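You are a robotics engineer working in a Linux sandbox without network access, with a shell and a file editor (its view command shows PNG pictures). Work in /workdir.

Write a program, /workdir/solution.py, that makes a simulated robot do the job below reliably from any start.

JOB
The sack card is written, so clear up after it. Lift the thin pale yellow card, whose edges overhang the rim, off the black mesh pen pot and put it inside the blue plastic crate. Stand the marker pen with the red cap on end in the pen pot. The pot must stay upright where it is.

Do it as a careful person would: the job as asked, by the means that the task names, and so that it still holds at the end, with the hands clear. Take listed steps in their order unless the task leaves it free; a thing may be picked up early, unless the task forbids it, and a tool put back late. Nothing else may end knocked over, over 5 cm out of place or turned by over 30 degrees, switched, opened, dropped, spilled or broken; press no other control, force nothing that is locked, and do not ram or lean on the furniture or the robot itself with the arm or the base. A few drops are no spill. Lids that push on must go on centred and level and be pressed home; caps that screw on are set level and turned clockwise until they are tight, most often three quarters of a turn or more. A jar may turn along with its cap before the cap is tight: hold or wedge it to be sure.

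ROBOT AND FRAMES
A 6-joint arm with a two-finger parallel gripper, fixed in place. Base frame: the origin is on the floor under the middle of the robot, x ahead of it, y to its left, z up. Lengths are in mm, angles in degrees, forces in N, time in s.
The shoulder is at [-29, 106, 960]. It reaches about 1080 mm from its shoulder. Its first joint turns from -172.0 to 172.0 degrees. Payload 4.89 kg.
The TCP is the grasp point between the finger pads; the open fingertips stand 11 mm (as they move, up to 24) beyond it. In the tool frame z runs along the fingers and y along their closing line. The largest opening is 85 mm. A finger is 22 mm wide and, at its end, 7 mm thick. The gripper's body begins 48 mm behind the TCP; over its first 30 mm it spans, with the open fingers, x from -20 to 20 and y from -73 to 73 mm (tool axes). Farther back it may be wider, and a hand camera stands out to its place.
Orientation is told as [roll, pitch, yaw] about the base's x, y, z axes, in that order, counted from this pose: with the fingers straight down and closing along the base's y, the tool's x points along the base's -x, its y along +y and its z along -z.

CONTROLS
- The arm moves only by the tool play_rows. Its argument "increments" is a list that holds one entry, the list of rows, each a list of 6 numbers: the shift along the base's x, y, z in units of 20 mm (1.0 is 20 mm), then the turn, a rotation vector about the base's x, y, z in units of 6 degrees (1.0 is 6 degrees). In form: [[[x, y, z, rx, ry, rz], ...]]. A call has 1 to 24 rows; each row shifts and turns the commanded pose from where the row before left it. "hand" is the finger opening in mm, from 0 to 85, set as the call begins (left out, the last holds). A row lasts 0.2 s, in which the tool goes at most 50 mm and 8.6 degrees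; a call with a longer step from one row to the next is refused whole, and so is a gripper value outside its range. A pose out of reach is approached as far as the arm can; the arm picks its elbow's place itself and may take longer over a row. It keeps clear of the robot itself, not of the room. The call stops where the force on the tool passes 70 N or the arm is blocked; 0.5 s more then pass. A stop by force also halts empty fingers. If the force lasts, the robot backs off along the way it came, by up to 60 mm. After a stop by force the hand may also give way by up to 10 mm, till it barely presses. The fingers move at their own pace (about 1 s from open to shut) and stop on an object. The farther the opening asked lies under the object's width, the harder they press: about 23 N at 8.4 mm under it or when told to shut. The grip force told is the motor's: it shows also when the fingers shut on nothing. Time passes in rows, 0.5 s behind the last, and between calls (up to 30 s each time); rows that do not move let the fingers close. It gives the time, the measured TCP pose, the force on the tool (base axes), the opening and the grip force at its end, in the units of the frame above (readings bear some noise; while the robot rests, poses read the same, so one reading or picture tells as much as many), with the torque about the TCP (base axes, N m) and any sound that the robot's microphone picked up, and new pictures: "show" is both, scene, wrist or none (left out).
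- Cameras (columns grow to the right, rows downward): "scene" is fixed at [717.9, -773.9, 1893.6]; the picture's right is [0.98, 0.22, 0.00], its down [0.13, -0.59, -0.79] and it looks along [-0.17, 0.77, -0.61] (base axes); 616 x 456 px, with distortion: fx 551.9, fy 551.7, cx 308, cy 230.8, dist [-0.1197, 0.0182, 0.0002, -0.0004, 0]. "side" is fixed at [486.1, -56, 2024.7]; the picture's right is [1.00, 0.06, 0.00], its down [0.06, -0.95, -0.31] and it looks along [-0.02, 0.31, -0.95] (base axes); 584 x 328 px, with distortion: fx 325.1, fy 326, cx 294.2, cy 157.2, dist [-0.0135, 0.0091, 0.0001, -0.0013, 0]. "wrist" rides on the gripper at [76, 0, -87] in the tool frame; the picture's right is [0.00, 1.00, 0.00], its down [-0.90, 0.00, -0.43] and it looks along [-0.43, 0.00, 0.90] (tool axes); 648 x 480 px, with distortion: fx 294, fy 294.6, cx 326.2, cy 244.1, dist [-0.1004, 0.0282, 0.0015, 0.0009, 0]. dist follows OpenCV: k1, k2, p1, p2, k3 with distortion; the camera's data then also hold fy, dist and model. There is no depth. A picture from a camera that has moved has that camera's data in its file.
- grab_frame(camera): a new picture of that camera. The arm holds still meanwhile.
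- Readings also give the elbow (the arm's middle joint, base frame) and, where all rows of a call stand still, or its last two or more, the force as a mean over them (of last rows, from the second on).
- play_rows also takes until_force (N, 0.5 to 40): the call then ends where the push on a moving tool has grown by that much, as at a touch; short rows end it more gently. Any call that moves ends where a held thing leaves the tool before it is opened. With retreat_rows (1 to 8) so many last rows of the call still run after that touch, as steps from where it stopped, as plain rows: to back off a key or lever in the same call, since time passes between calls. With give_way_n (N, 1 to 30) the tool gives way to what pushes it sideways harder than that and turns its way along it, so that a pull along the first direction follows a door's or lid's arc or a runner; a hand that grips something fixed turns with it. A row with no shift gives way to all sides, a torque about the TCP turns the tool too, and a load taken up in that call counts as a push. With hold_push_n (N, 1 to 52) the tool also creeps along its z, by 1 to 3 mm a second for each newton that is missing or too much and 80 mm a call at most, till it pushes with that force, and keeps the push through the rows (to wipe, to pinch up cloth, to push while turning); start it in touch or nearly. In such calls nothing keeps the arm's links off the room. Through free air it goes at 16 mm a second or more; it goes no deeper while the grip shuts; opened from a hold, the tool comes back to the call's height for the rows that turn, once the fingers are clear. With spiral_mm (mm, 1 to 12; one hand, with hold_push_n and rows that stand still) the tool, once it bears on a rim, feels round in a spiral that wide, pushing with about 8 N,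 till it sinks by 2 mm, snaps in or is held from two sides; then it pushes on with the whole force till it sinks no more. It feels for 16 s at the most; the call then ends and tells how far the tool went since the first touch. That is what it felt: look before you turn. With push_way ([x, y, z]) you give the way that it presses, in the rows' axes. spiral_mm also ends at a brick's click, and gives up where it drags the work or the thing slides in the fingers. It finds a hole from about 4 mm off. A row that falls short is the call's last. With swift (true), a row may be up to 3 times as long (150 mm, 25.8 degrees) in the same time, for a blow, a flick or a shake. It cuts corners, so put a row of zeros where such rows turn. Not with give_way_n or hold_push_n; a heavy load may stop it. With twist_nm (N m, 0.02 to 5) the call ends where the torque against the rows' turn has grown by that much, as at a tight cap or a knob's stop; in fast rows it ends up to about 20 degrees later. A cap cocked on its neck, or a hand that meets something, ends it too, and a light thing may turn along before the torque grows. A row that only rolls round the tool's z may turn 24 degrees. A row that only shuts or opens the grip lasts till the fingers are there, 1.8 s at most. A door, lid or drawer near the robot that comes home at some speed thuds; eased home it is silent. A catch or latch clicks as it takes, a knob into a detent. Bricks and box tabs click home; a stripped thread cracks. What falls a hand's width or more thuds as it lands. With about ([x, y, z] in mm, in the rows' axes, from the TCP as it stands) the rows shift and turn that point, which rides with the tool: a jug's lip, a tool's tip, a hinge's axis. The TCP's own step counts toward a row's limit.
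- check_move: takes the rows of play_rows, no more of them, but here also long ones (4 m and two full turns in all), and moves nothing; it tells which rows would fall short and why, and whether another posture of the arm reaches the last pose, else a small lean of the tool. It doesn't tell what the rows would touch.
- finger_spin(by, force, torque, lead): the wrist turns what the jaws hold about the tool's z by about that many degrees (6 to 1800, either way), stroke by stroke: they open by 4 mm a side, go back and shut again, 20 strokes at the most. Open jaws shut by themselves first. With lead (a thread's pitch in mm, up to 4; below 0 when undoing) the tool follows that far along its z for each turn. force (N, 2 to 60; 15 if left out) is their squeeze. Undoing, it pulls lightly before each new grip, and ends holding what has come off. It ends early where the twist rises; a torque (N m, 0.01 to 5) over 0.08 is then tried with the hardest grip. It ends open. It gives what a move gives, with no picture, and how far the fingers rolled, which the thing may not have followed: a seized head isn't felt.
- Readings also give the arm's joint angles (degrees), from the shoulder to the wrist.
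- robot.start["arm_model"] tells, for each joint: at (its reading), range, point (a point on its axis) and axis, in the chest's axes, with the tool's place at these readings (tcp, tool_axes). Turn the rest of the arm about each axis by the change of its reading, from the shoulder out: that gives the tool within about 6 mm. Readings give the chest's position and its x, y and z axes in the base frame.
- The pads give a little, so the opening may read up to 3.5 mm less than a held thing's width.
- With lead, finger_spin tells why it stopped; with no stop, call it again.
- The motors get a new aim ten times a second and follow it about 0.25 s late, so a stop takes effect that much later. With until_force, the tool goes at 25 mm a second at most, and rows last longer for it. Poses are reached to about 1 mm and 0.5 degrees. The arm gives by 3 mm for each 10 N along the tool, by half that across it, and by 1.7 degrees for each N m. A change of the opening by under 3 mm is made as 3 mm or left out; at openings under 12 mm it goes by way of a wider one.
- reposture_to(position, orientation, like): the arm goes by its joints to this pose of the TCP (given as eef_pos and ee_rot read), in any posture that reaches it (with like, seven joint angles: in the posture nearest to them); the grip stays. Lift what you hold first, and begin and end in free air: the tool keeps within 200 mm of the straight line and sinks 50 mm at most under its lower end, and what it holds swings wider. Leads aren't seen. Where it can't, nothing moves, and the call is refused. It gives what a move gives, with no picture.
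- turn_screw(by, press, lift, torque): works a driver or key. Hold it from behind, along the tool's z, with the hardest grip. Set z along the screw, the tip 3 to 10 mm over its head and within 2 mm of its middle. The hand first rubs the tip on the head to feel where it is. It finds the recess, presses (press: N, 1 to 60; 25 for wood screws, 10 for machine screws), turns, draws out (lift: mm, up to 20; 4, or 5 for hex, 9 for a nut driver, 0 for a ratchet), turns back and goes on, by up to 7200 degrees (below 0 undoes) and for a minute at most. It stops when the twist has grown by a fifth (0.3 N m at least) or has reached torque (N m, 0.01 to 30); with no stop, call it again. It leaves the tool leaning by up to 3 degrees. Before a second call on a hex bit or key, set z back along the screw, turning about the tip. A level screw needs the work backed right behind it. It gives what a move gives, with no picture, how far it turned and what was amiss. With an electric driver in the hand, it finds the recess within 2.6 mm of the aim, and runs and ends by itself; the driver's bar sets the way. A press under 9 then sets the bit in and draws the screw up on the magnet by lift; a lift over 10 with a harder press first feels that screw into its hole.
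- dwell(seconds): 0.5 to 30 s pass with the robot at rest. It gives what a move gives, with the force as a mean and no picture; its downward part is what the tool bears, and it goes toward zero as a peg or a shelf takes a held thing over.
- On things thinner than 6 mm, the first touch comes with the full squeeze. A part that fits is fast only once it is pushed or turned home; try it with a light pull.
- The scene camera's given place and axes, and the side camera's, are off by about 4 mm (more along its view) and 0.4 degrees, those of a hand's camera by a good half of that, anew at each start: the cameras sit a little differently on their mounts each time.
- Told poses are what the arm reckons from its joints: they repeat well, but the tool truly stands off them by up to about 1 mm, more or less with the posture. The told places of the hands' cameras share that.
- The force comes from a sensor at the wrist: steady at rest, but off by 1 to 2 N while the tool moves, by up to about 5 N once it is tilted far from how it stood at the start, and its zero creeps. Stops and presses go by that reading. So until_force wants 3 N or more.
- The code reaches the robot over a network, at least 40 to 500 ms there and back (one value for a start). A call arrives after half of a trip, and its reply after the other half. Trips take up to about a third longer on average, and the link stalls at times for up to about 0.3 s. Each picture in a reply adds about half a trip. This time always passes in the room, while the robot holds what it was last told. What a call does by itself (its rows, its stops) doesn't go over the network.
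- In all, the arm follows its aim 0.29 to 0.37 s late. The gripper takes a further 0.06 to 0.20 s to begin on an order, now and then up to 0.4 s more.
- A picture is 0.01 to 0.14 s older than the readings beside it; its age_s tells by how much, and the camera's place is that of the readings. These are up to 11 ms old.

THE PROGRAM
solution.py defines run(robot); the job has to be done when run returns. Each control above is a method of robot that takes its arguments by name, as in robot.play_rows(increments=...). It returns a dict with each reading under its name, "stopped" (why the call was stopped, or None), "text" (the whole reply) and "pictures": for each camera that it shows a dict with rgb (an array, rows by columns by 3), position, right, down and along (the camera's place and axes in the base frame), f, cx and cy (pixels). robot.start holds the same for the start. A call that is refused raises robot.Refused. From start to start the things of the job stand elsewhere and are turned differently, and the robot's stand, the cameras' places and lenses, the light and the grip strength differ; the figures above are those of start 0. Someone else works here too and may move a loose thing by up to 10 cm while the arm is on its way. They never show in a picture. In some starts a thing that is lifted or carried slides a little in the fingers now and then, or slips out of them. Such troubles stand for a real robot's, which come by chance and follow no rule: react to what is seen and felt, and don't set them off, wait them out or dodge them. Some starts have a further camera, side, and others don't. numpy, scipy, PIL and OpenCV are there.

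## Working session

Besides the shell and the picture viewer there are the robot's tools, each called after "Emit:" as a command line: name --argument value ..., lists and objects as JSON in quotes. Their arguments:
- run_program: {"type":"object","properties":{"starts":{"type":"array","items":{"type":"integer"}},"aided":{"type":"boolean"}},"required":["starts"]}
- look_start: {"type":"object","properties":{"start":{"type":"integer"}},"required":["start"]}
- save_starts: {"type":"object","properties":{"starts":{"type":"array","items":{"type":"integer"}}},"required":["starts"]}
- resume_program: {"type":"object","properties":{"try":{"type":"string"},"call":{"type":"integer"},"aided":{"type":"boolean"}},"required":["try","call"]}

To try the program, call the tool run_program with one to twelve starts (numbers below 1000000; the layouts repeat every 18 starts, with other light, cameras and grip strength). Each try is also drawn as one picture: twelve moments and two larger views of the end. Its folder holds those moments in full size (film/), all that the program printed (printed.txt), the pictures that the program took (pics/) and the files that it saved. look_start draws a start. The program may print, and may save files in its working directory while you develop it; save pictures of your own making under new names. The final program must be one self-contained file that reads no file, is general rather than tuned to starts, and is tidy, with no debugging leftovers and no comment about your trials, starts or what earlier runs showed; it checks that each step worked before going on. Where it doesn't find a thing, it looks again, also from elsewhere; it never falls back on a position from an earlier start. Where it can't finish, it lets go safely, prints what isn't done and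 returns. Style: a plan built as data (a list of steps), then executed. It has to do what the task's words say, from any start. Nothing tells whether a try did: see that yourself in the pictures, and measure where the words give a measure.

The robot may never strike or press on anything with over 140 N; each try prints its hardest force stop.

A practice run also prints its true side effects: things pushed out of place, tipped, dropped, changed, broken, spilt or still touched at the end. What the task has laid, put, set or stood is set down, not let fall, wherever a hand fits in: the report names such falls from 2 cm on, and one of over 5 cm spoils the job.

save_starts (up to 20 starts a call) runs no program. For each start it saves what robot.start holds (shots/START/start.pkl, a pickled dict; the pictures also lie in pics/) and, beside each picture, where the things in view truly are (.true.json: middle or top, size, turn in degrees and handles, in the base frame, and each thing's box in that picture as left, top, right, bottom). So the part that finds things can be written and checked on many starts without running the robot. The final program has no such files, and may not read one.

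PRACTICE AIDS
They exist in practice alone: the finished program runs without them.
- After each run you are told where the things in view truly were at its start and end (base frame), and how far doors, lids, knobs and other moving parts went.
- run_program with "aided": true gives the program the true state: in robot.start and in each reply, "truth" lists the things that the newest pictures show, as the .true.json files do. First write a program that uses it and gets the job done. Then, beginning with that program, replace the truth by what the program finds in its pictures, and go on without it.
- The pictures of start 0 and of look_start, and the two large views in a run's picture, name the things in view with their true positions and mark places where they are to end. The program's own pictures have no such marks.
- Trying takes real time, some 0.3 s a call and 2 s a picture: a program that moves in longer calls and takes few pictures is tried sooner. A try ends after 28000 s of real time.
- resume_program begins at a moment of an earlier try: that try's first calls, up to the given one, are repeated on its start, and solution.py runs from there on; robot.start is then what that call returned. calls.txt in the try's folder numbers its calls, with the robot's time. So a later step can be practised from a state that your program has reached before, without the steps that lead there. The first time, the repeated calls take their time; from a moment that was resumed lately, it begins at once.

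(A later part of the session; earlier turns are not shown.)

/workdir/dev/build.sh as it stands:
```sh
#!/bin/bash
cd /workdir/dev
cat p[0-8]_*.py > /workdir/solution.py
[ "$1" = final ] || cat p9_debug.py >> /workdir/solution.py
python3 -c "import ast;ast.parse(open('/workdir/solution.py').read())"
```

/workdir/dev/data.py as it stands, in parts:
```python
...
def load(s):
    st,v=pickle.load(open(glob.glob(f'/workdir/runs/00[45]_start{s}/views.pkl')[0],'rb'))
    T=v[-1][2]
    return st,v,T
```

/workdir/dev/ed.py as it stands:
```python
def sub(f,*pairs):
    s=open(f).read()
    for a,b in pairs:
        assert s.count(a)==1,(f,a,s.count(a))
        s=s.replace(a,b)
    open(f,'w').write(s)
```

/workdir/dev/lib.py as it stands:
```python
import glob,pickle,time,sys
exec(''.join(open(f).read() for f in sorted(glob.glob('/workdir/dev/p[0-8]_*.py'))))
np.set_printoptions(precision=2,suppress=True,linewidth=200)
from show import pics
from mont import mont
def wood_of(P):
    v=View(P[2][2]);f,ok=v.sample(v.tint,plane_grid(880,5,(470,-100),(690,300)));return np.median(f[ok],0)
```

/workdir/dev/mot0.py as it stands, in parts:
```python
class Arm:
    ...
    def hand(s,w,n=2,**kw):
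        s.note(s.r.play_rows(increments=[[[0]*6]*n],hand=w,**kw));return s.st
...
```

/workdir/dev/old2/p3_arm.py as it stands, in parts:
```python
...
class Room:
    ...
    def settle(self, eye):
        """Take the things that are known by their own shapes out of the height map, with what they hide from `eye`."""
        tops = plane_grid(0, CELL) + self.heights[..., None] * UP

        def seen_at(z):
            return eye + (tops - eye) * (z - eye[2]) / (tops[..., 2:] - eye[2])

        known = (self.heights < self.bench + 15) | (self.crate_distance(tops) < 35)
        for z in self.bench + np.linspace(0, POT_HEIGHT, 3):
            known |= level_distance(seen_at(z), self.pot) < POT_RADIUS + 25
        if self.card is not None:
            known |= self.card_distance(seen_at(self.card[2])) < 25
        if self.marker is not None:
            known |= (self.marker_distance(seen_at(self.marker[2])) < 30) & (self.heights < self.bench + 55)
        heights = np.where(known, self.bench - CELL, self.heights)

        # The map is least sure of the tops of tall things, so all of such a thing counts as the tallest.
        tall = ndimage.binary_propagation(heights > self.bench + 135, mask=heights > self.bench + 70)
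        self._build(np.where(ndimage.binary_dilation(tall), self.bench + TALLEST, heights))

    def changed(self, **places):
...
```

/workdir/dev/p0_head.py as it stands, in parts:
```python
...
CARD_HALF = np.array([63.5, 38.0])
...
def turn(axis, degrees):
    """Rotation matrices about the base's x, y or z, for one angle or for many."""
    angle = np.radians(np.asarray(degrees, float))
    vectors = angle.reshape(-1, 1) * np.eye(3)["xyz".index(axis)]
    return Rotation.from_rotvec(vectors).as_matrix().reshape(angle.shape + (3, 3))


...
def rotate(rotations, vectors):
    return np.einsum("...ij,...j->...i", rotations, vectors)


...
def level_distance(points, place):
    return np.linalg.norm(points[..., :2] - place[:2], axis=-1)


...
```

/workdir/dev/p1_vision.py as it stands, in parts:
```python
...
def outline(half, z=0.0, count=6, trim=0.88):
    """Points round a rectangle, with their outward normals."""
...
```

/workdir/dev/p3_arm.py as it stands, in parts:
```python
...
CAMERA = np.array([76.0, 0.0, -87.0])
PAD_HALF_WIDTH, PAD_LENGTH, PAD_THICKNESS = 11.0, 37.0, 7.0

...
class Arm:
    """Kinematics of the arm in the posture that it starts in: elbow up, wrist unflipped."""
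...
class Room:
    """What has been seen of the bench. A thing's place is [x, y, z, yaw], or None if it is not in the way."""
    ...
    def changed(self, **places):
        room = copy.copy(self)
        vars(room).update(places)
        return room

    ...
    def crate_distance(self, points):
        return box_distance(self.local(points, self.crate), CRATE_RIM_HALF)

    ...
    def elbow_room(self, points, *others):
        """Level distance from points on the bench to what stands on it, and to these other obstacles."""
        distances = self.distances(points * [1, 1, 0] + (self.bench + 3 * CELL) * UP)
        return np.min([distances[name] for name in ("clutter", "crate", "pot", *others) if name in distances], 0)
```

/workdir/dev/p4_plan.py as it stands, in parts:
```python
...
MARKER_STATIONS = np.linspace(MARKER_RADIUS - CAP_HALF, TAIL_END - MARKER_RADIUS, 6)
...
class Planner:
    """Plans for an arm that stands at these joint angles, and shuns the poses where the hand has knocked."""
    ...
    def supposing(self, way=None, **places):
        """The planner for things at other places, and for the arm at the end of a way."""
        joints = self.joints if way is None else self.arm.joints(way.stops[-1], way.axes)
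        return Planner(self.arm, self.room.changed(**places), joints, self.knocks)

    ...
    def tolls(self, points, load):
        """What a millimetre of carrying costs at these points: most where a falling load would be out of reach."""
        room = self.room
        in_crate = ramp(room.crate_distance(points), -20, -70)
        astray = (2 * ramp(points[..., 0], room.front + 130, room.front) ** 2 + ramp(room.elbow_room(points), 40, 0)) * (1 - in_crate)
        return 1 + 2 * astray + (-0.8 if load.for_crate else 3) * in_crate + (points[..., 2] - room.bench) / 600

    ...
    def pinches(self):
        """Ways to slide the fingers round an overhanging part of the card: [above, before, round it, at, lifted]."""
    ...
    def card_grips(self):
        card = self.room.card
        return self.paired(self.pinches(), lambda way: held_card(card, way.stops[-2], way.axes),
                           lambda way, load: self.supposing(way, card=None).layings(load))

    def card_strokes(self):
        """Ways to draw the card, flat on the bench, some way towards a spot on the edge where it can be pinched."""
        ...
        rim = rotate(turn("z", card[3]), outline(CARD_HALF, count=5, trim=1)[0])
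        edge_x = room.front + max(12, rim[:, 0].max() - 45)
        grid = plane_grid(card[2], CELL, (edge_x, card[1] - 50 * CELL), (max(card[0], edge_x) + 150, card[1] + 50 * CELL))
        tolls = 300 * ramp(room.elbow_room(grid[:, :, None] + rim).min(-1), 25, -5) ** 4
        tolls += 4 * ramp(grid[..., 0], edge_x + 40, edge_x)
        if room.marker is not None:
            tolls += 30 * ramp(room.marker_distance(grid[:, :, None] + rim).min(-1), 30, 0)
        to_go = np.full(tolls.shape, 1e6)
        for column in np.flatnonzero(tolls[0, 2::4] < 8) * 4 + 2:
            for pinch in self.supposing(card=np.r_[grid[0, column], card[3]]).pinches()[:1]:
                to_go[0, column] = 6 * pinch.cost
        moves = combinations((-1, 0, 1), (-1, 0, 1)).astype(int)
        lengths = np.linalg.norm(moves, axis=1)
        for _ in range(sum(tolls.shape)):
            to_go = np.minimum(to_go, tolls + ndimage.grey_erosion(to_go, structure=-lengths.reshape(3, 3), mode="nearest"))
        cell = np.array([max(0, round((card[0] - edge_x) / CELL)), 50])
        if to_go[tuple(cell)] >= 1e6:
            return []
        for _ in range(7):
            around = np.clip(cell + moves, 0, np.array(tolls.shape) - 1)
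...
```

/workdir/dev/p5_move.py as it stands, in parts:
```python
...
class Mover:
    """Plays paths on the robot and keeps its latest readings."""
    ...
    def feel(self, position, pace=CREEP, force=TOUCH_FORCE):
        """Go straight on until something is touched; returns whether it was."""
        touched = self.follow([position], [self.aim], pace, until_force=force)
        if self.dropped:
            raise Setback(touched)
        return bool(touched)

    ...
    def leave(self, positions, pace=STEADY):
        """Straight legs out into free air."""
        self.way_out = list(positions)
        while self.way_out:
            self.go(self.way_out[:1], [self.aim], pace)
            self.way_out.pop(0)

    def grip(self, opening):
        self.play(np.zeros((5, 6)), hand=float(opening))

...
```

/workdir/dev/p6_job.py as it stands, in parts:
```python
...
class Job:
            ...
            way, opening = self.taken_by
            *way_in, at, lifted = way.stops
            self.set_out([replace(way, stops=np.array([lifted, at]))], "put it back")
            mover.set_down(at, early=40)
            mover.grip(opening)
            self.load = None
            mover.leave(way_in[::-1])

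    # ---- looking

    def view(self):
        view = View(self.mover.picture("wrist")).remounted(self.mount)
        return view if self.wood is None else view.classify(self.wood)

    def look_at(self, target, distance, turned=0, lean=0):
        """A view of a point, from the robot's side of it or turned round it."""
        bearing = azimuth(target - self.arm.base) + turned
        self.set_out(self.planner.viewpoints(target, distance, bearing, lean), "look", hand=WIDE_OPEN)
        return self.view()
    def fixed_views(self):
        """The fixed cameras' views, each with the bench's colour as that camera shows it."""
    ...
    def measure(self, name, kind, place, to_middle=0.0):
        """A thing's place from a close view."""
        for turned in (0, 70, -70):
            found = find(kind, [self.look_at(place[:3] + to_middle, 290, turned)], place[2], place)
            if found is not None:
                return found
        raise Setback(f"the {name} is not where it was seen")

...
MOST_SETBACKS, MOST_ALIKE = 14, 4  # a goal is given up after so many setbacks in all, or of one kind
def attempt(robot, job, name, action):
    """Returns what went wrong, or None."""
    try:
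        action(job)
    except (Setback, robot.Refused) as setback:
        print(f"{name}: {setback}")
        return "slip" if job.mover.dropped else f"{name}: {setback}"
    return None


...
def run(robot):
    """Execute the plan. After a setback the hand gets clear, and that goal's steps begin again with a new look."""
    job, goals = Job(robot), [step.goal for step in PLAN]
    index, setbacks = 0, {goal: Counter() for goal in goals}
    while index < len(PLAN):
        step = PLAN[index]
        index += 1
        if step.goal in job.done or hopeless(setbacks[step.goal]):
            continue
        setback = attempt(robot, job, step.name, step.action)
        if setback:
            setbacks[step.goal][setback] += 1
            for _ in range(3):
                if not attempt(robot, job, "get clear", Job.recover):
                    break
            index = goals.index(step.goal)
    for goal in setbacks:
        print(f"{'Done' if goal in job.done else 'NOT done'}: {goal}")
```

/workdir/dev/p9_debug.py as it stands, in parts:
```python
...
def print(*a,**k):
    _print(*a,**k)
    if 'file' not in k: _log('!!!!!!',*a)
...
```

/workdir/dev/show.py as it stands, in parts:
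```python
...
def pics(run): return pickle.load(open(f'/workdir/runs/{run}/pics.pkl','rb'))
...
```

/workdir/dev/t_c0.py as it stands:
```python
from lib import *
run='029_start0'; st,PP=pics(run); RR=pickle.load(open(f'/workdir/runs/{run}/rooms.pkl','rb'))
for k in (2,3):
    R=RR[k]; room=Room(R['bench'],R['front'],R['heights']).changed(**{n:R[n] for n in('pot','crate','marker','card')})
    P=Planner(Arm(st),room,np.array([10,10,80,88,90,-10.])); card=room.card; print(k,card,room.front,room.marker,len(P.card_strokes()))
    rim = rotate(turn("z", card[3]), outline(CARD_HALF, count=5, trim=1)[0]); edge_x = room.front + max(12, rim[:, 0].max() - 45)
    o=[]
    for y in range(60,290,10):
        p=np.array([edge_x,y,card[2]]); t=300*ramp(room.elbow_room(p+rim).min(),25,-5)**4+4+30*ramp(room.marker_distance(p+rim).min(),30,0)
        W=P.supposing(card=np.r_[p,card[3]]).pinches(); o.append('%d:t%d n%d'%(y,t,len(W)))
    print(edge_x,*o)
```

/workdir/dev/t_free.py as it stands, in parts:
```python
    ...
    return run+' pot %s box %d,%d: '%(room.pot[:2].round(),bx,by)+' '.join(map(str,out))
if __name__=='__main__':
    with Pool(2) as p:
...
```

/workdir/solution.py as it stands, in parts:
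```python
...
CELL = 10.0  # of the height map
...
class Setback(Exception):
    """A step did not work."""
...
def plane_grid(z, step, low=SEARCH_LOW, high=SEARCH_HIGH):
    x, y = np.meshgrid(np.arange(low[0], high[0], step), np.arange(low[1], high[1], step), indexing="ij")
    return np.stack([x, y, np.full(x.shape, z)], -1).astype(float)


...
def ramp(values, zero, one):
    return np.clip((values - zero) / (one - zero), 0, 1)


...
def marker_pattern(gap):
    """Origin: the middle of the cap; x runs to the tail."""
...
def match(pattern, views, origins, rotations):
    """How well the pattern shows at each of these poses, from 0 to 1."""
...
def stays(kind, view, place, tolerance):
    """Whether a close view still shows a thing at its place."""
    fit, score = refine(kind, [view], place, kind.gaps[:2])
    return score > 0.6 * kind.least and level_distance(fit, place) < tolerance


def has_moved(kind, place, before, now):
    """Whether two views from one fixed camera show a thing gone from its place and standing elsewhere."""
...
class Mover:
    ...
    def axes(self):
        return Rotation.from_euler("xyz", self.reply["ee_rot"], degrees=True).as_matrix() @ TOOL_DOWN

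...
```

```bash
cd /workdir/dev; python3 - <<'EOF'
from ed import sub
sub('p4_plan.py',('''        for column in np.flatnonzero(tolls[0, 2::4] < 8) * 4 + 2:
            for pinch in self.supposing(card=np.r_[grid[0, column], card[3]]).pinches()[:1]:
                to_go[0, column] = 6 * pinch.cost
''','''        columns = np.arange(0, 100, 4) + tolls[0, :100].reshape(-1, 4).argmin(1)
        for column in columns[tolls[0, columns] < 40]:
            for pinch in self.supposing(card=np.r_[grid[0, column], card[3]]).pinches()[:1]:
                to_go[0, column] = 6 * pinch.cost + 3 * tolls[0, column]
'''))
EOF
cat > t_c1.py <<'EOF'
from lib import *
from multiprocessing import Pool
def one(run):
    st,PP=pics(run); R=pickle.load(open(f'/workdir/runs/{run}/rooms.pkl','rb'))[0]
    room=Room(R['bench'],R['front'],R['heights']).changed(**{n:R[n] for n in('pot','crate','marker','card')})
    rng=np.random.default_rng(1); out=[]
    while len(out)<int(sys.argv[1]):
        s=rng.uniform(0,0.6); card=np.r_[room.pot[:2]*(1-s)+room.crate[:2]*s+rng.normal(0,70,2),room.bench,rng.uniform(0,180)]
        rim=card[:3]+rotate(turn('z',card[3]),outline(CARD_HALF,count=5,trim=1)[0]); room.card=card
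        if room.elbow_room(rim).min()<2 or room.crate_distance(card[:3])<0 or card[0]<room.front+20 or level_distance(card,room.pot)<70: continue
        P=Planner(Arm(st),room,np.array([10,10,80,88,90,-10.])); k=0; first=card.copy(); worst=99
        while not P.card_grips():
            W=P.card_strokes(); k+=1
            if not W or k>13: k='X%d(%d,%d,%d>%d,%d)'%(k,*first[:2],first[3],*room.card[:2]); break
            room.card=room.card+np.r_[W[0].stops[2]-W[0].stops[1],0]
        out.append(k)
    return run+' pot %s: '%(room.pot[:2].round())+' '.join(map(str,out))
if __name__=='__main__':
    with Pool(2) as p:
        for r in p.imap(one,sys.argv[2:]): print(r,flush=True)
EOF
python3 t_c0.py | grep '^[23] '; time python3 t_c1.py 4 024_start90 024_start91 024_start92 024_start93 024_start94 024_start95 028_start96 028_start97 028_start98 028_start99 028_start100 028_start101 028_start103 028_start104 028_start105 028_start106 028_start107 028_start102
```

```text
2 [603.44 187.53 880.14  74.43] 428.0 [481.5   17.19 889.14 299.87] 42
3 [549.88 114.56 880.14  76.06] 428.0 [481.5   16.94 889.14 299.87] 45
024_start90 pot [540. 235.]: 3 4 2 1
024_start91 pot [583. -20.]: 4 4 2 1
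024_start92 pot [492. 326.]: 2 2 2 2
024_start93 pot [599. 236.]: 3 3 3 4
024_start94 pot [538. 284.]: 2 1 1 8
024_start95 pot [624. 193.]: 1 2 2 X1(544,266,38>544,266)
028_start96 pot [443. 452.]: 3 3 3 1
028_start97 pot [501. 313.]: 1 4 4 0
Still running in the background as job /tmp/bash_jobs.1000/c10290eeb5d2 (pid 9625).
```

```bash
tail -n +11 /tmp/bash_jobs.1000/c10290eeb5d2/stdout; cat /tmp/bash_jobs.1000/c10290eeb5d2/stderr; cd /workdir/dev; ./build.sh final; python3 -m pyflakes ../solution.py 2>&1 | head; awk 'length>125{c++} length>m{m=length} END{print c, m, NR}' ../solution.py; python3 - <<'EOF'
import re,ast
s=open('/workdir/solution.py').read(); t=ast.parse(s)
names=set()
for n in ast.walk(t):
    if isinstance(n,(ast.FunctionDef,ast.ClassDef)): names.add(n.name)
    if isinstance(n,ast.Name) and isinstance(n.ctx,ast.Store): names.add(n.id)
    if isinstance(n,ast.Attribute) and isinstance(n.ctx,ast.Store): names.add(n.attr)
print([n for n in names if len(re.findall(r'\b'+n+r'\b',s))<2])
# locals that are assigned and never read
for f in ast.walk(t):
    if isinstance(f,ast.FunctionDef):
        st={n.id for n in ast.walk(f) if isinstance(n,ast.Name) and isinstance(n.ctx,ast.Store)}|{a.arg for a in f.args.args}
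        ld={n.id for n in ast.walk(f) if isinstance(n,ast.Name) and isinstance(n.ctx,ast.Load)}
        u=st-ld-{'_','self','cls'}
        if u: print(f.name,u)
EOF
```

```text
028_start98 pot [525. 288.]: 1 1 1 1
028_start99 pot [549. 159.]: 3 2 2 2
028_start100 pot [572. 199.]: 2 1 1 1
028_start101 pot [613.  29.]: 3 2 3 2
028_start103 pot [619. 136.]: 4 4 X1(758,424,7>758,424) 3
028_start104 pot [550. 370.]: 4 X2(677,259,22>620,229) 3 X3(664,374,14>618,244)
028_start105 pot [487. 143.]: 2 0 2 0
028_start106 pot [524. 300.]: 1 0 0 1
028_start107 pot [631. -65.]: 3 0 3 4
028_start102 pot [535. 238.]: 3 2 4 0

real	18m57.655s
user	34m15.455s
sys	1m21.004s
python3.13: No module named pyflakes
3 134 1564
['run', 'PAD_LENGTH']
```

```bash
cd /workdir/dev; python3 - <<'EOF'
from ed import sub
sub('p3_arm.py',('PAD_HALF_WIDTH, PAD_LENGTH, PAD_THICKNESS = 11.0, 37.0, 7.0','PAD_HALF_WIDTH, PAD_THICKNESS = 11.0, 7.0'))
sub('p6_job.py',('''    # ---- looking

''','''    def let_go(self):
        """The last resort for a thing that can't be put back: lower it until it touches, and open the hand."""
        mover, above = self.mover, self.mover.position
        mover.feel(np.r_[above[:2], self.room.bench], Mover.GENTLE)
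        mover.grip(self.taken_by[1])
        self.load = None
        mover.leave([above])

    # ---- looking

'''),
('''    except (Setback, robot.Refused) as setback:''','''    except (Setback, robot.Refused, ValueError, IndexError) as setback:  # the last two: too little was seen to fit'''),
('''    for goal in setbacks:
''','''    if job.load:
        attempt(robot, job, "let go", Job.let_go)
    for goal in setbacks:
'''))
EOF
awk 'length>120{print FILENAME":"FNR": "$0}' p[0-8]_*.py
```

```text
p3_arm.py:122:         limbs = [(base - 200 * UP, base, 75), (base, base + 150 * side, 66), (base + 138 * side, elbow + 138 * side, 56)]
p3_arm.py:170:         tall = ndimage.binary_dilation(ndimage.binary_propagation(heights > self.bench + 135, mask=heights > self.bench + 70))
p4_plan.py:47:         fit = sum(match(marker_pattern(gap), [view], position + origins @ axes.T, axes @ turns) for gap in (3.5, 1.5)) / 2
p4_plan.py:168:         astray = (2 * ramp(points[..., 0], room.front + 130, room.front) ** 2 + ramp(room.elbow_room(points), 40, 0)) * (1 - in_crate)
p4_plan.py:278:             costs = slopes / 40 + reach / 25 + clearance / 10 + ramp(margin, 60, 20) + 2 * (1 - slide[2, 0]) + slants / 200
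p4_plan.py:292:         grid = plane_grid(card[2], CELL, (edge_x, card[1] - 50 * CELL), (max(card[0], edge_x) + 150, card[1] + 50 * CELL))
p4_plan.py:305:             to_go = np.minimum(to_go, tolls + ndimage.grey_erosion(to_go, structure=-lengths.reshape(3, 3), mode="nearest"))
p6_job.py:127:         if all(level_distance(place, old) > 5 for old in self.missed) and not stays(kind, self.view(), place, tolerance):
p6_job.py:133:         if name not in self.doubted and any(has_moved(kind, place, *pair) for pair in zip(self.overview, self.fixed_views())):
p6_job.py:268:             room.marker = self.measure("marker", room.marker_kind, room.marker, MARKER_STATIONS.mean() * room.marker_along)
p6_job.py:369:     return sum(setbacks.values()) >= MOST_SETBACKS or any(n >= MOST_ALIKE for kind, n in setbacks.items() if kind != "slip")
```

```bash
cd /workdir/dev; python3 - <<'EOF'
from ed import sub
sub('p3_arm.py',
('''66), (base + 138 * side, elbow + 138 * side, 56)]''','''66),
                 (base + 138 * side, elbow + 138 * side, 56)]'''),
('''        tall = ndimage.binary_dilation(ndimage.binary_propagation(heights > self.bench + 135, mask=heights > self.bench + 70))
''','''        tall = ndimage.binary_propagation(heights > self.bench + 135, mask=heights > self.bench + 70)
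        tall = ndimage.binary_dilation(tall)
'''))
sub('p4_plan.py',
('''        fit = sum(match(marker_pattern(gap), [view], position + origins @ axes.T, axes @ turns) for gap in (3.5, 1.5)) / 2
        return fit - (np.abs''','''        fits = [match(marker_pattern(gap), [view], position + origins @ axes.T, axes @ turns) for gap in (3.5, 1.5)]
        return np.mean(fits, 0) - (np.abs'''),
('''        astray = (2 * ramp(points[..., 0], room.front + 130, room.front) ** 2 + ramp(room.elbow_room(points), 40, 0)) * (1 - in_crate)
''','''        near_edge = ramp(points[..., 0], room.front + 130, room.front) ** 2
        astray = (2 * near_edge + ramp(room.elbow_room(points), 40, 0)) * (1 - in_crate)
'''),
('''            costs = slopes / 40 + reach / 25 + clearance / 10 + ramp(margin, 60, 20) + 2 * (1 - slide[2, 0]) + slants / 200
''','''            costs = (slopes / 40 + reach / 25 + clearance / 10 + ramp(margin, 60, 20) + 2 * (1 - slide[2, 0])
                     + slants / 200)
'''),
('''        grid = plane_grid(card[2], CELL, (edge_x, card[1] - 50 * CELL), (max(card[0], edge_x) + 150, card[1] + 50 * CELL))
''','''        low, high = (edge_x, card[1] - 50 * CELL), (max(card[0], edge_x) + 150, card[1] + 50 * CELL)
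        grid = plane_grid(card[2], CELL, low, high)
'''),
('''            to_go = np.minimum(to_go, tolls + ndimage.grey_erosion(to_go, structure=-lengths.reshape(3, 3), mode="nearest"))
''','''            onward = ndimage.grey_erosion(to_go, structure=-lengths.reshape(3, 3), mode="nearest")
            to_go = np.minimum(to_go, tolls + onward)
'''))
sub('p6_job.py',
('''        if all(level_distance(place, old) > 5 for old in self.missed) and not stays(kind, self.view(), place, tolerance):
''','''        misleads = any(level_distance(place, old) < 5 for old in self.missed)
        if not misleads and not stays(kind, self.view(), place, tolerance):
'''),
('''        if name not in self.doubted and any(has_moved(kind, place, *pair) for pair in zip(self.overview, self.fixed_views())):
''','''        if name in self.doubted:
            return
        if any(has_moved(kind, place, before, now) for before, now in zip(self.overview, self.fixed_views())):
'''),
('''            room.marker = self.measure("marker", room.marker_kind, room.marker, MARKER_STATIONS.mean() * room.marker_along)
''','''            to_middle = MARKER_STATIONS.mean() * room.marker_along
            room.marker = self.measure("marker", room.marker_kind, room.marker, to_middle)
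'''),
('''    return sum(setbacks.values()) >= MOST_SETBACKS or any(n >= MOST_ALIKE for kind, n in setbacks.items() if kind != "slip")
''','''    alike = [count for kind, count in setbacks.items() if kind != "slip"]
    return sum(setbacks.values()) >= MOST_SETBACKS or max(alike, default=0) >= MOST_ALIKE
'''))
EOF
./build.sh; cat >> ../solution.py <<'EOF'

# experiment: no side camera; put-back impossible once
_ji=Job.__init__
def _init(self,robot): _ji(self,robot); self.fixed_cameras=['scene']
Job.__init__=_init
if True:
    _sm3=Job.stand_marker; _rc=Job.recover
    def _fail(self):
        if abs(self.room.pot[1]-237)<15:
            def _no(self): raise Setback('TEST no way back')
            Job.recover=_no; raise Setback('TEST')
        _sm3(self)
    PLAN=[replace(s,action=_fail) if s.action is _sm3 else s for s in PLAN]
EOF
```

```text
(no output)
```

Emit:
run_program --starts '[18,19]' --aided true

```text
start 18: the program ran to its end; ended at 205 s after 104 calls; force stops 0; side effects: none; picture: runs/030_start18/film.png
truly, at the start (base frame, mm): sack card middle [538.0, 237.0, 978.0], turned 67.0 degrees; plastic crate middle [649.0, 490.0, 965.0], turned -180.0 degrees; marker pen middle [507.0, -21.0, 889.0], turned 121.0 degrees; pen pot middle [538.0, 237.0, 929.0], turned 67.0 degrees
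truly, at the end (base frame, mm): sack card middle [720.0, 429.0, 892.0], turned 8.0 degrees; plastic crate middle [649.0, 490.0, 965.0], turned -180.0 degrees; marker pen middle [547.0, -92.0, 889.0], turned 121.0 degrees; pen pot middle [538.0, 237.0, 929.0], turned 67.0 degrees; label roll middle [497.0, -150.0, 932.0], turned 0.0 degrees; label roll middle [547.0, -260.0, 932.0], turned 0.0 degrees; cardboard box front flap middle [742.0, 100.0, 1087.0], turned to 6.0 degrees (shut -90.0, open 60.0); cardboard box right flap middle [828.0, -16.0, 1083.0], turned to 5.0 degrees (shut -90.0, open 60.0); sponge middle [778.0, -220.0, 896.0]; cardboard box middle [828.0, 100.0, 961.0], turned -90.0 degrees; cardboard box left flap middle [828.0, 217.0, 1083.0], turned to 7.0 degrees (shut -90.0, open 60.0); cardboard box back flap middle [913.0, 100.0, 1088.0], turned to 4.0 degrees (shut -90.0, open 60.0); mug middle [548.0, -480.0, 927.0], turned -60.0 degrees
truly, parts that move: cardboard box front flap turns from -90 (shut) to 60 (open) degrees: 6 at the start, 6 to 6 on the way, 6 at the end; cardboard box left flap turns from -90 (shut) to 60 (open) degrees: 7 at the start, 7 to 7 on the way, 7 at the end; cardboard box right flap turns from -90 (shut) to 60 (open) degrees: 5 at the start, 5 to 5 on the way, 5 at the end; cardboard box back flap turns from -90 (shut) to 60 (open) degrees: 4 at the start, 4 to 4 on the way, 4 at the end; left supplies bench drawer slides from 0 (shut) to 385 (open) mm: 0 at the start, 0 to 0 on the way, 0 at the end; right supplies bench drawer slides from 0 (shut) to 385 (open) mm: 0 at the start, 0 to 0 on the way, 0 at the end; spray bottle trigger turns from 0 (shut) to 20 (open) degrees: -0 at the start, -0 to -0 on the way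, -0 at the end
grip the marker and lift it: the marker is not seen at its place
stand the marker on the pot's floor: TEST
get clear: TEST no way back
get clear: TEST no way back
get clear: TEST no way back
find the marker: the hand is not free
get clear: TEST no way back
get clear: TEST no way back
get clear: TEST no way back
find the marker: the hand is not free
get clear: TEST no way back
get clear: TEST no way back
get clear: TEST no way back
find the marker: the hand is not free
get clear: TEST no way back
get clear: TEST no way back
get clear: TEST no way back
find the marker: the hand is not free
get clear: TEST no way back
get clear: TEST no way back
get clear: TEST no way back
Done: put the card inside the crate
NOT done: stand the marker in the pot

start 19: the program ran to its end; ended at 186 s after 89 calls; force stops 0; side effects: none; picture: runs/030_start19/film.png
truly, at the start (base frame, mm): sack card middle [584.0, -16.0, 978.0], turned -100.0 degrees; plastic crate middle [654.0, 544.0, 965.0], turned 3.0 degrees; marker pen middle [493.0, 160.0, 889.0], turned -92.0 degrees; pen pot middle [584.0, -16.0, 929.0], turned -100.0 degrees
truly, at the end (base frame, mm): sack card middle [686.0, 525.0, 892.0], turned -66.0 degrees; plastic crate middle [654.0, 544.0, 965.0], turned 3.0 degrees; marker pen middle [582.0, -15.0, 951.0], turned -39.0 degrees; pen pot middle [584.0, -16.0, 929.0], turned -100.0 degrees; cardboard box front flap middle [742.0, 50.0, 1087.0], turned to 6.0 degrees (shut -90.0, open 60.0); cardboard box left flap middle [828.0, 167.0, 1083.0], turned to 7.0 degrees (shut -90.0, open 60.0); cardboard box right flap middle [828.0, -66.0, 1083.0], turned to 5.0 degrees (shut -90.0, open 60.0); label roll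 middle [629.0, -200.0, 932.0], turned 0.0 degrees; cardboard box middle [828.0, 50.0, 961.0], turned -90.0 degrees; cardboard box back flap middle [913.0, 50.0, 1088.0], turned to 4.0 degrees (shut -90.0, open 60.0)
truly, parts that move: cardboard box front flap turns from -90 (shut) to 60 (open) degrees: 6 at the start, 6 to 6 on the way, 6 at the end; cardboard box left flap turns from -90 (shut) to 60 (open) degrees: 7 at the start, 7 to 7 on the way, 7 at the end; cardboard box right flap turns from -90 (shut) to 60 (open) degrees: 5 at the start, 5 to 5 on the way, 5 at the end; cardboard box back flap turns from -90 (shut) to 60 (open) degrees: 4 at the start, 4 to 4 on the way, 4 at the end; spray bottle trigger turns from 0 (shut) to 20 (open) degrees: -0 at the start, -0 to -0 on the way, -0 at the end; left supplies bench drawer slides from 0 (shut) to 385 (open) mm: 0 at the start, 0 to 0 on the way, 0 at the end; right supplies bench drawer slides from 0 (shut) to 385 (open) mm: 0 at the start, 0 to 0 on the way, 0 at the end
Done: put the card inside the crate
Done: stand the marker in the pot
```

```bash
cd /workdir/dev && cat build.sh && ./build.sh final && wc /workdir/solution.py && grep -n -i -E "TEST|_log|pickle|open\(|truth|imwrite|debug" /workdir/solution.py; python3 -c "import ast;ast.parse(open('/workdir/solution.py').read())"
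```

```text
#!/bin/bash
cd /workdir/dev
cat p[0-8]_*.py > /workdir/solution.py
[ "$1" = final ] || cat p9_debug.py >> /workdir/solution.py
python3 -c "import ast;ast.parse(open('/workdir/solution.py').read())"
 1585  9632 80261 /workdir/solution.py
1082:    """Plays paths on the robot and keeps its latest readings."""
```

```bash
sed -n 1,420p /workdir/solution.py
```

```text
"""Clear up after the sack card: the card goes into the crate, the marker into the pen pot.

Lengths are in mm and angles in degrees, in the robot's base frame, unless a name says otherwise.
"""
import copy
import itertools
from collections import Counter
from dataclasses import dataclass, replace
from typing import Callable

import cv2
import numpy as np
from scipy import ndimage, optimize
from scipy.spatial.transform import Rotation, Slerp

UP = np.array([0.0, 0.0, 1.0])

# The things of the job.
CARD_HALF = np.array([63.5, 38.0])
CARD_CORNERS = np.array([[x * CARD_HALF[0], y * CARD_HALF[1], 0] for x in (-1, 1) for y in (-1, 1)])
POT_RADIUS, POT_HEIGHT, POT_FLOOR = 41.0, 98.0, 3.0
CRATE_RIM_HALF = np.array([200.0, 150.0])
CRATE_FOOT_HALF = np.array([195.0, 145.0])
CRATE_HEIGHT, CRATE_WALL, CRATE_FLOOR = 170.0, 18.0, 12.0
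MARKER_RADIUS = 9.0
CAP_HALF, TAIL_END, TAIL_LENGTH = 23.0, 112.0, 7.5  # along the marker, from the middle of its cap

# Where the bench is looked for; its height and its outline are measured.
SEARCH_LOW, SEARCH_HIGH, SEARCH_Z = np.array([250.0, -600.0]), np.array([1150.0, 1100.0]), 880.0
TALLEST = 270.0  # nothing on the bench stands higher than this
BENCH_DEPTH = 620.0  # from its front edge to the wall
CELL = 10.0  # of the height map
MOUNT_SPREAD = np.array([2.0, 2.0, 3.0, 0.25, 0.25, 0.25])  # how far the hand camera sits off its told place


class Setback(Exception):
    """A step did not work."""


# ---------------------------------------------------------------- geometry

def turn(axis, degrees):
    """Rotation matrices about the base's x, y or z, for one angle or for many."""
    angle = np.radians(np.asarray(degrees, float))
    vectors = angle.reshape(-1, 1) * np.eye(3)["xyz".index(axis)]
    return Rotation.from_rotvec(vectors).as_matrix().reshape(angle.shape + (3, 3))


def heading(degrees):
    """Level unit vectors at these azimuths."""
    angle = np.radians(degrees)
    return np.stack([np.cos(angle), np.sin(angle), 0 * angle], -1)


def azimuth(vector):
    return np.degrees(np.arctan2(vector[..., 1], vector[..., 0]))


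def rotate(rotations, vectors):
    return np.einsum("...ij,...j->...i", rotations, vectors)


def angle_between(rotations, others):
    return np.degrees(np.arccos(np.clip(((rotations * others).sum((-1, -2)) - 1) / 2, -1, 1)))


def combinations(*axes):
    """Every combination of these values, one to a row."""
    return np.array(list(itertools.product(*axes)), float)


def box_distance(points, half):
    """Signed distance from level points to a rectangle about the origin."""
    over = np.abs(points[..., :2]) - half
    return np.linalg.norm(np.maximum(over, 0), axis=-1) + np.minimum(over.max(-1), 0)


def prism_distance(beside, above):
    """Distance to an upright body, from the signed distances to its outline and to its top."""
    return np.where(above > 0, np.hypot(np.maximum(beside, 0), above), beside)


def plane_grid(z, step, low=SEARCH_LOW, high=SEARCH_HIGH):
    x, y = np.meshgrid(np.arange(low[0], high[0], step), np.arange(low[1], high[1], step), indexing="ij")
    return np.stack([x, y, np.full(x.shape, z)], -1).astype(float)


def level_distance(points, place):
    return np.linalg.norm(points[..., :2] - place[:2], axis=-1)


def ramp(values, zero, one):
    return np.clip((values - zero) / (one - zero), 0, 1)


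# ---------------------------------------------------------------- pictures

class View:
    """One picture with its camera."""

    FINGER_ROW = 275  # in the hand camera's picture the fingers lie below this row

    def __init__(self, picture, on_hand=True):
        self.rgb = np.asarray(picture["rgb"], np.float32)
        self.position = np.asarray(picture["position"], float)
        self.axes = np.array([picture["right"], picture["down"], picture["along"]], float)
        self.focal = np.array([picture["f"], picture.get("fy", picture["f"])], float)
        self.middle = np.array([picture["cx"], picture["cy"]], float)
        self.dist = np.asarray(picture.get("dist", np.zeros(5)), float)
        self.free = np.ones(self.rgb.shape[:2], np.float32)
        if on_hand:
            self.free[self._fingers()] = 0
        log = np.log(cv2.GaussianBlur(self.rgb, (0, 0), 0.9) + 6)
        self.tint = np.dstack([log[..., 1] - log[..., 0], log[..., 2] - log[..., 1], log[..., 1]])
        self.maps = {}

    def _fingers(self):
        dark = cv2.GaussianBlur(self.rgb.max(2), (0, 0), 1.5) < 62
        dark[:self.FINGER_ROW] = False
        labels, _ = ndimage.label(dark)
        hand = np.isin(labels, np.setdiff1d(labels[-1], [0]))
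        return ndimage.binary_dilation(hand | ndimage.binary_closing(hand, iterations=4), iterations=4)

    def classify(self, wood):
        """Rate each pixel's colour from 0 to 1; the bench's wood is the colour reference."""
        green, blue, light = np.moveaxis(self.tint - wood.astype(np.float32), -1, 0)
        lit = ramp(light, -0.7, -0.4)
        crate = ramp(blue, 0.40, 0.52) * ramp(green, 0.17, 0.24)
        self.maps = {
            "card": ramp(green, 0.025, 0.055) * ramp(green, 0.19, 0.15) * lit
                    * ramp(blue, -0.16, -0.08) * ramp(blue - 0.5 * np.maximum(light, 0), 0.17, 0.09),
            "red": ramp(green, -0.24, -0.42) * ramp(blue, -0.12, -0.02),
            "white": ramp(blue, 0.06, 0.13) * ramp(green, 0.2, 0.16) * lit,
            "blue": cv2.morphologyEx(crate, cv2.MORPH_CLOSE, np.ones((9, 9), np.uint8)),
            "dark": ramp(light, 0.2, -1.3) * (1 - crate) * ramp(green, -0.3, -0.15),
        }
        return self

    def remounted(self, error):
        """This view, with its camera shifted and turned in its own axes."""
        view = copy.copy(self)
        view.position = self.position + error[:3] @ self.axes
        view.axes = Rotation.from_rotvec(error[3:], degrees=True).as_matrix() @ self.axes
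        return view

    def project(self, points):
        local = (np.asarray(points, float) - self.position) @ self.axes.T
        depth = local[..., 2]
        x, y = (local[..., i] / np.maximum(depth, 1e-6) for i in (0, 1))
        k1, k2, p1, p2, k3 = self.dist
        r2 = np.minimum(x * x + y * y, 9.0)
        gain = 1 + r2 * (k1 + r2 * (k2 + r2 * k3))
        u = x * gain + 2 * p1 * x * y + p2 * (r2 + 2 * x * x)
        v = y * gain + 2 * p2 * x * y + p1 * (r2 + 2 * y * y)
        pixels = np.stack([u, v], -1) * self.focal + self.middle
        pixels[(depth < 20) | (r2 > 2.6)] = -1e4
        return pixels

    def sample(self, image, points):
        """An image's values at a table of points, and whether each point is in plain view."""
        pixels = self.project(points).astype(np.float32)
        values = cv2.remap(image, pixels, None, cv2.INTER_LINEAR, borderMode=cv2.BORDER_REPLICATE)
        return values, cv2.remap(self.free, pixels, None, cv2.INTER_LINEAR) > 0.99


# ---------------------------------------------------------------- finding things
# A thing's pattern is a list of (colour, inner points, outer points) in its own frame: the colour
# shows at each inner point and not at the outer point that goes with it. `gap` sets how far the
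# points stand from the edge between them, so a small gap measures finely and a wide one searches.

def outline(half, z=0.0, count=6, trim=0.88):
    """Points round a rectangle, with their outward normals."""
    points, normals = [], []
    for axis, side, along in itertools.product((0, 1), (-1, 1), np.linspace(-trim, trim, count)):
        normal, tangent = side * np.eye(3)[axis], np.eye(3)[1 - axis]
        points.append(normal * half[axis] + tangent * along * half[1 - axis] + z * UP)
        normals.append(normal)
    return np.array(points), np.array(normals)


def edge(colour, points, normals, gap):
    return colour, points - gap * normals, points + gap * normals


def card_pattern(gap):
    """Origin: the card's middle. The finest fit takes any change of colour as its edge."""
    return [edge("card" if gap > 2 else "any", *outline(CARD_HALF, count=6 if gap > 2 else 24), gap)]


def marker_pattern(gap):
    """Origin: the middle of the cap; x runs to the tail."""
    def sides(colour, stations):
        at = combinations(stations, (-1, 1), (0,))
        return edge(colour, at * [1, MARKER_RADIUS - 0.5, 0], at * [0, 1, 0], gap)

    ends = combinations((-CAP_HALF, CAP_HALF, TAIL_END - TAIL_LENGTH, TAIL_END), (-3, 3), (MARKER_RADIUS - 1,))
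    ways = np.outer(np.repeat((-1, 1, -1, 1), 2), [1, 0, 0])
    return [sides("red", np.linspace(-16, 16, 4)), sides("white", np.linspace(34, 96, 5)),
            edge("red", ends, ways, min(gap, 3.5))]


def upright_marker_pattern(gap):
    """The marker on end, cap up. Origin: the middle of the cap."""
    def sides(colour, stations):
        station, way = combinations(stations, np.arange(0, 360, 30)).T
        return edge(colour, MARKER_RADIUS * heading(way) - np.outer(station, UP), heading(way), gap)

    return [sides("red", (-19, 0, 19)), sides("white", (45, 80))]


def pot_pattern(gap):
    """Origin: the middle of the foot. The foot is a dark disc and the rim a thin dark ring."""
    ways = heading(np.arange(0, 360, 15.0))
    foot, rim = POT_RADIUS * ways + 5 * UP, (POT_RADIUS - 1) * ways + (POT_HEIGHT - 2) * UP
    beside = 7 * ways * np.resize((1, -1), (len(ways), 1))
    return [edge("dark", foot, ways, gap), ("dark", rim, rim + beside)]


def crate_pattern(gap):
    """Origin: the middle of the foot. Only the edges that bound it in a picture count there."""
    rim, ways = outline(CRATE_RIM_HALF, CRATE_HEIGHT)
    foot, _ = outline(CRATE_FOOT_HALF)
    return [edge("blue", rim, 0.7 * (ways + UP), gap), edge("blue", foot, 0.7 * (ways - UP), gap)]


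@dataclass(frozen=True)
class Kind:
    pattern: Callable
    colour: str  # the colour at its origin
    yaws: tuple  # the turns to try
    gaps: tuple  # from searching to measuring
    radius: float
    least: float  # the lowest match that counts as found


CARD = Kind(card_pattern, "card", tuple(range(0, 180, 10)), (7, 4, 2.5), 70, 0.62)
MARKER = Kind(marker_pattern, "red", tuple(range(0, 360, 5)), (5, 3, 2), 80, 0.6)
UPRIGHT_MARKER = Kind(upright_marker_pattern, "red", (0,), (5, 3, 2), 10, 0.33)
POT = Kind(pot_pattern, "dark", (0,), (9, 6, 4), 40, 0.15)
CRATE = Kind(crate_pattern, "blue", tuple(range(0, 180, 6)), (24, 12, 6, 3), 220, 0.35)


def match(pattern, views, origins, rotations):
    """How well the pattern shows at each of these poses, from 0 to 1."""
    total, seen_count = np.zeros(len(origins)), np.zeros(len(origins))
    for colour, inner, outer in pattern:
        placed = [origins[:, None] + np.einsum("nij,kj->nki", rotations, p) for p in (inner, outer)]
        for view in views:
            image = view.rgb if colour == "any" else view.maps[colour]
            (inside, seen_in), (outside, seen_out) = (view.sample(image, p) for p in placed)
            step = inside - outside
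            if colour == "any":
                step = np.hypot(step.mean(-1), 4 * (step[..., 1] - 0.87 * step[..., 0]))
                step = step / (step + 40)
            total += (step * (seen_in & seen_out)).sum(1)
            seen_count += (seen_in & seen_out).sum(1)
    size = sum(len(inner) for _, inner, _ in pattern)
    return total / np.maximum(seen_count, 0.7 * size * max(1, len(views) / 2))


def upright_match(pattern, views):
    """The match as a function of places, each [x, y, z, yaw]."""
    return lambda places: match(pattern, views, places[:, :3], turn("z", places[:, 3]))


def climb(score, start, steps, halvings=3):
    """Hill climbing on a shrinking grid; returns the best values and their score."""
    moves = combinations(*[(0, -1, 1) if step else (0,) for step in steps]) * steps
    best = np.array(start, float)
    for _ in range(halvings + 1):
        for _ in range(12):
            scores = score(best + moves)
            best = best + moves[scores.argmax()]
            if scores.argmax() == 0:
                break
        moves = moves / 2
    return best, scores.max()


def refine(kind, views, place, gaps, free_height=False):
    for gap in gaps:
        spin = np.degrees(gap / kind.radius) * (len(kind.yaws) > 1)
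        steps = np.array([gap, gap, 2 * gap * free_height, spin]) / 2
        place, score = climb(upright_match(kind.pattern(gap), views), place, steps)
    return place, score


def find(kind, views, z, near=None, within=170.0, free_height=False):
    """The place [x, y, z, yaw] of a thing whose origin is at about height z, or None."""
    step = min(kind.gaps[0], 20.0)
    bounds = () if near is None else (near[:2] - within, near[:2] + within)
    grid = plane_grid(z, step, *bounds)
    samples = [view.sample(view.maps[kind.colour], grid) for view in views]
    shown = sum(v * seen for v, seen in samples) / np.maximum(sum(seen for _, seen in samples), 1)
    shown = ndimage.uniform_filter(shown, 1 if kind.colour == "red" else 5)
    order = np.argsort(-shown, axis=None)[:30000 // len(kind.yaws)]
    seeds = grid.reshape(-1, 3)[order[shown.ravel()[order] > 0.35]]
    if not len(seeds):
        return None
    places = np.c_[np.repeat(seeds, len(kind.yaws), 0), np.tile(kind.yaws, len(seeds))]
    scores = upright_match(kind.pattern(kind.gaps[0]), views)(places)
    fits = []
    for _ in range(3):
        place = places[scores.argmax()]
        fits.append(refine(kind, views, place, kind.gaps[:2], free_height))
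        scores[level_distance(places, place) < 3 * step] = -1
    place, score = max(fits, key=lambda fit: fit[1])
    if score < kind.least:
        return None
    return refine(kind, views, place, kind.gaps[2:], free_height)[0]


def stays(kind, view, place, tolerance):
    """Whether a close view still shows a thing at its place."""
    fit, score = refine(kind, [view], place, kind.gaps[:2])
    return score > 0.6 * kind.least and level_distance(fit, place) < tolerance


def has_moved(kind, place, before, now):
    """Whether two views from one fixed camera show a thing gone from its place and standing elsewhere."""
    old, was = refine(kind, [before], place, kind.gaps[:2])
    new = find(kind, [now], place[2], old, within=120)
    if was < 1.2 * kind.least or new is None or level_distance(old, new) < 30:
        return False
    left, there = upright_match(kind.pattern(kind.gaps[1]), [now])(np.array([old, new]))
    return there > 0.85 * was and left < 0.6 * there


def card_area(view, crate):
    """How much card shows through the crate's mouth, in square mm there."""
    step = 3.0
    mouth = plane_grid(CRATE_HEIGHT, step, CRATE_WALL - CRATE_RIM_HALF, CRATE_RIM_HALF - CRATE_WALL)
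    colour, seen = view.sample(view.maps["card"], crate[:3] + rotate(turn("z", crate[3]), mouth))
    patch = ndimage.binary_closing((colour > 0.5) & seen, np.ones((3, 3)))
    return ndimage.binary_opening(patch, np.ones((8, 8))).sum() * step ** 2


def red_over(views, pot):
    """How plainly all of these views show something red at one spot in the pot's mouth, from 0 to 1."""
    mouth = pot[:3] + plane_grid(POT_HEIGHT + 4, 2, [-POT_RADIUS] * 2, [POT_RADIUS] * 2)
    samples = [view.sample(view.maps["red"], mouth) for view in views]
    shown = np.min([colour * seen for colour, seen in samples], 0)
    return shown[level_distance(mouth, pot) < POT_RADIUS - 7].max()


def calibrate(views, places):
    """Fit the hand camera's mounting error, and the card's place, to views of the card from all round.

    Returns the error (a shift and a rotation vector, in the camera's axes) and the place.
    """
    def corners_at(place):
        return place[:3] + rotate(turn("z", place[3]), CARD_CORNERS)

    seen = [view.project(corners_at(place)) for view, place in zip(views, places)]

    def misfit(values):
        error, place = values[:6], values[6:]
        offsets = [view.remounted(error).project(corners_at(place)) - pixels for view, pixels in zip(views, seen)]
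        return np.r_[np.ravel(offsets) / 0.7, error / MOUNT_SPREAD]

    fit = optimize.least_squares(misfit, np.r_[np.zeros(6), places[0]], loss="soft_l1")
    return fit.x[:6], fit.x[6:]


# ---------------------------------------------------------------- the bench and what stands on it

def stereo_heights(view, other, grid, step):
    """The height of what `view` sees towards each point of a level grid; `other` stands beside it along y."""
    base = other.position[1] - view.position[1]
    way = 1 if base > 0 else -1
    images, seen = [], []
    for each in (view, other):
        log = np.log(each.rgb + 8)
        detail = cv2.GaussianBlur(log, (0, 0), 0.8) - 0.8 * cv2.GaussianBlur(log, (0, 0), 12)
        image, visible = each.sample(detail, grid[:, ::way])
        image = 128 + 160 * (image - np.median(image[visible], axis=0))
        images.append((np.clip(image, 0, 255) * visible[..., None]).astype(np.uint8))
        seen.append(ndimage.binary_erosion(visible, iterations=3))
    lowest, span = -48, 16 * int(np.ceil((48 + 0.55 * abs(base)) / 16))
    matcher = cv2.StereoSGBM_create(lowest, span, 7, P1=1200, P2=7000, disp12MaxDiff=1, preFilterCap=63,
                                    uniquenessRatio=12, speckleWindowSize=80, speckleRange=1,
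                                    mode=cv2.STEREO_SGBM_MODE_SGBM_3WAY)
    shift = matcher.compute(*images) / 16
    rows, columns = np.indices(shift.shape)
    partner = np.clip(np.rint(columns - shift).astype(int), 0, shift.shape[1] - 1)
    shift[(shift < lowest) | ~seen[0] | ~seen[1][rows, partner]] = np.nan
    reach = abs(base) / (abs(base) + step * shift[:, ::way])
    return view.position[2] + (grid[..., 2] - view.position[2]) * reach


def survey_bench(views):
    """From a row of views: the bench's height, its front edge, its colour and a height map of what is on it."""
    step = 2.0
    grid = plane_grid(SEARCH_Z, step, SEARCH_LOW, SEARCH_HIGH + [0, 150])
    depths = []
    for view in views:
        others = sorted(views, key=lambda other: np.linalg.norm(other.position - view.position))[1:3]
        depths.append([stereo_heights(view, other, grid, step) for other in others])
    levels = np.ravel(depths)[::7]
    counts, bins = np.histogram(levels, np.arange(SEARCH_Z - 120, SEARCH_Z + 120, 6))
    bench = float(np.median(levels[np.abs(levels - bins[counts.argmax()] - 3) < 12]))
    tints, seen = zip(*(view.sample(view.tint, grid) for view in views))
    flat = [np.abs(np.array(pair) - bench) < 12 for pair in depths]
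    wood = np.median(np.concatenate([tint[level.all(0)] for tint, level in zip(tints, flat)]), axis=0)

    # Space is free wherever a line of sight passes through it to a point that can be trusted:
    # bare wood, or a patterned spot on whose height two pairs of views agree.
    heights = np.full(plane_grid(0, CELL).shape[:2], bench + TALLEST)
    bench_x = []
    for view, (first, second), tint, visible, level in zip(views, depths, tints, seen, flat):
        colour = (cv2.blur(tint, (3, 3)) - wood)[..., :2]
        wooden = visible & ((colour > [-0.055, -0.15]) & (colour < [0.055, 0.08])).all(-1)
        unmatched = np.isnan(first) & np.isnan(second)
        bare = ndimage.binary_opening((level.any(0) | unmatched) & wooden, iterations=2)
        patterned = cv2.blur(np.abs(tint[..., 2] - np.roll(tint[..., 2], 3, axis=1)), (15, 9)) > 0.1
        trusted = bare | ndimage.binary_opening(patterned & (np.abs(first - second) < 14))
        bench_x.append(grid[bare & level.all(0), 0])
        ends = np.where(bare, bench, first)[trusted]
        rays = (grid[trusted] - view.position) / (SEARCH_Z - view.position[2])
        for z in np.arange(bench, bench + TALLEST, CELL):
```

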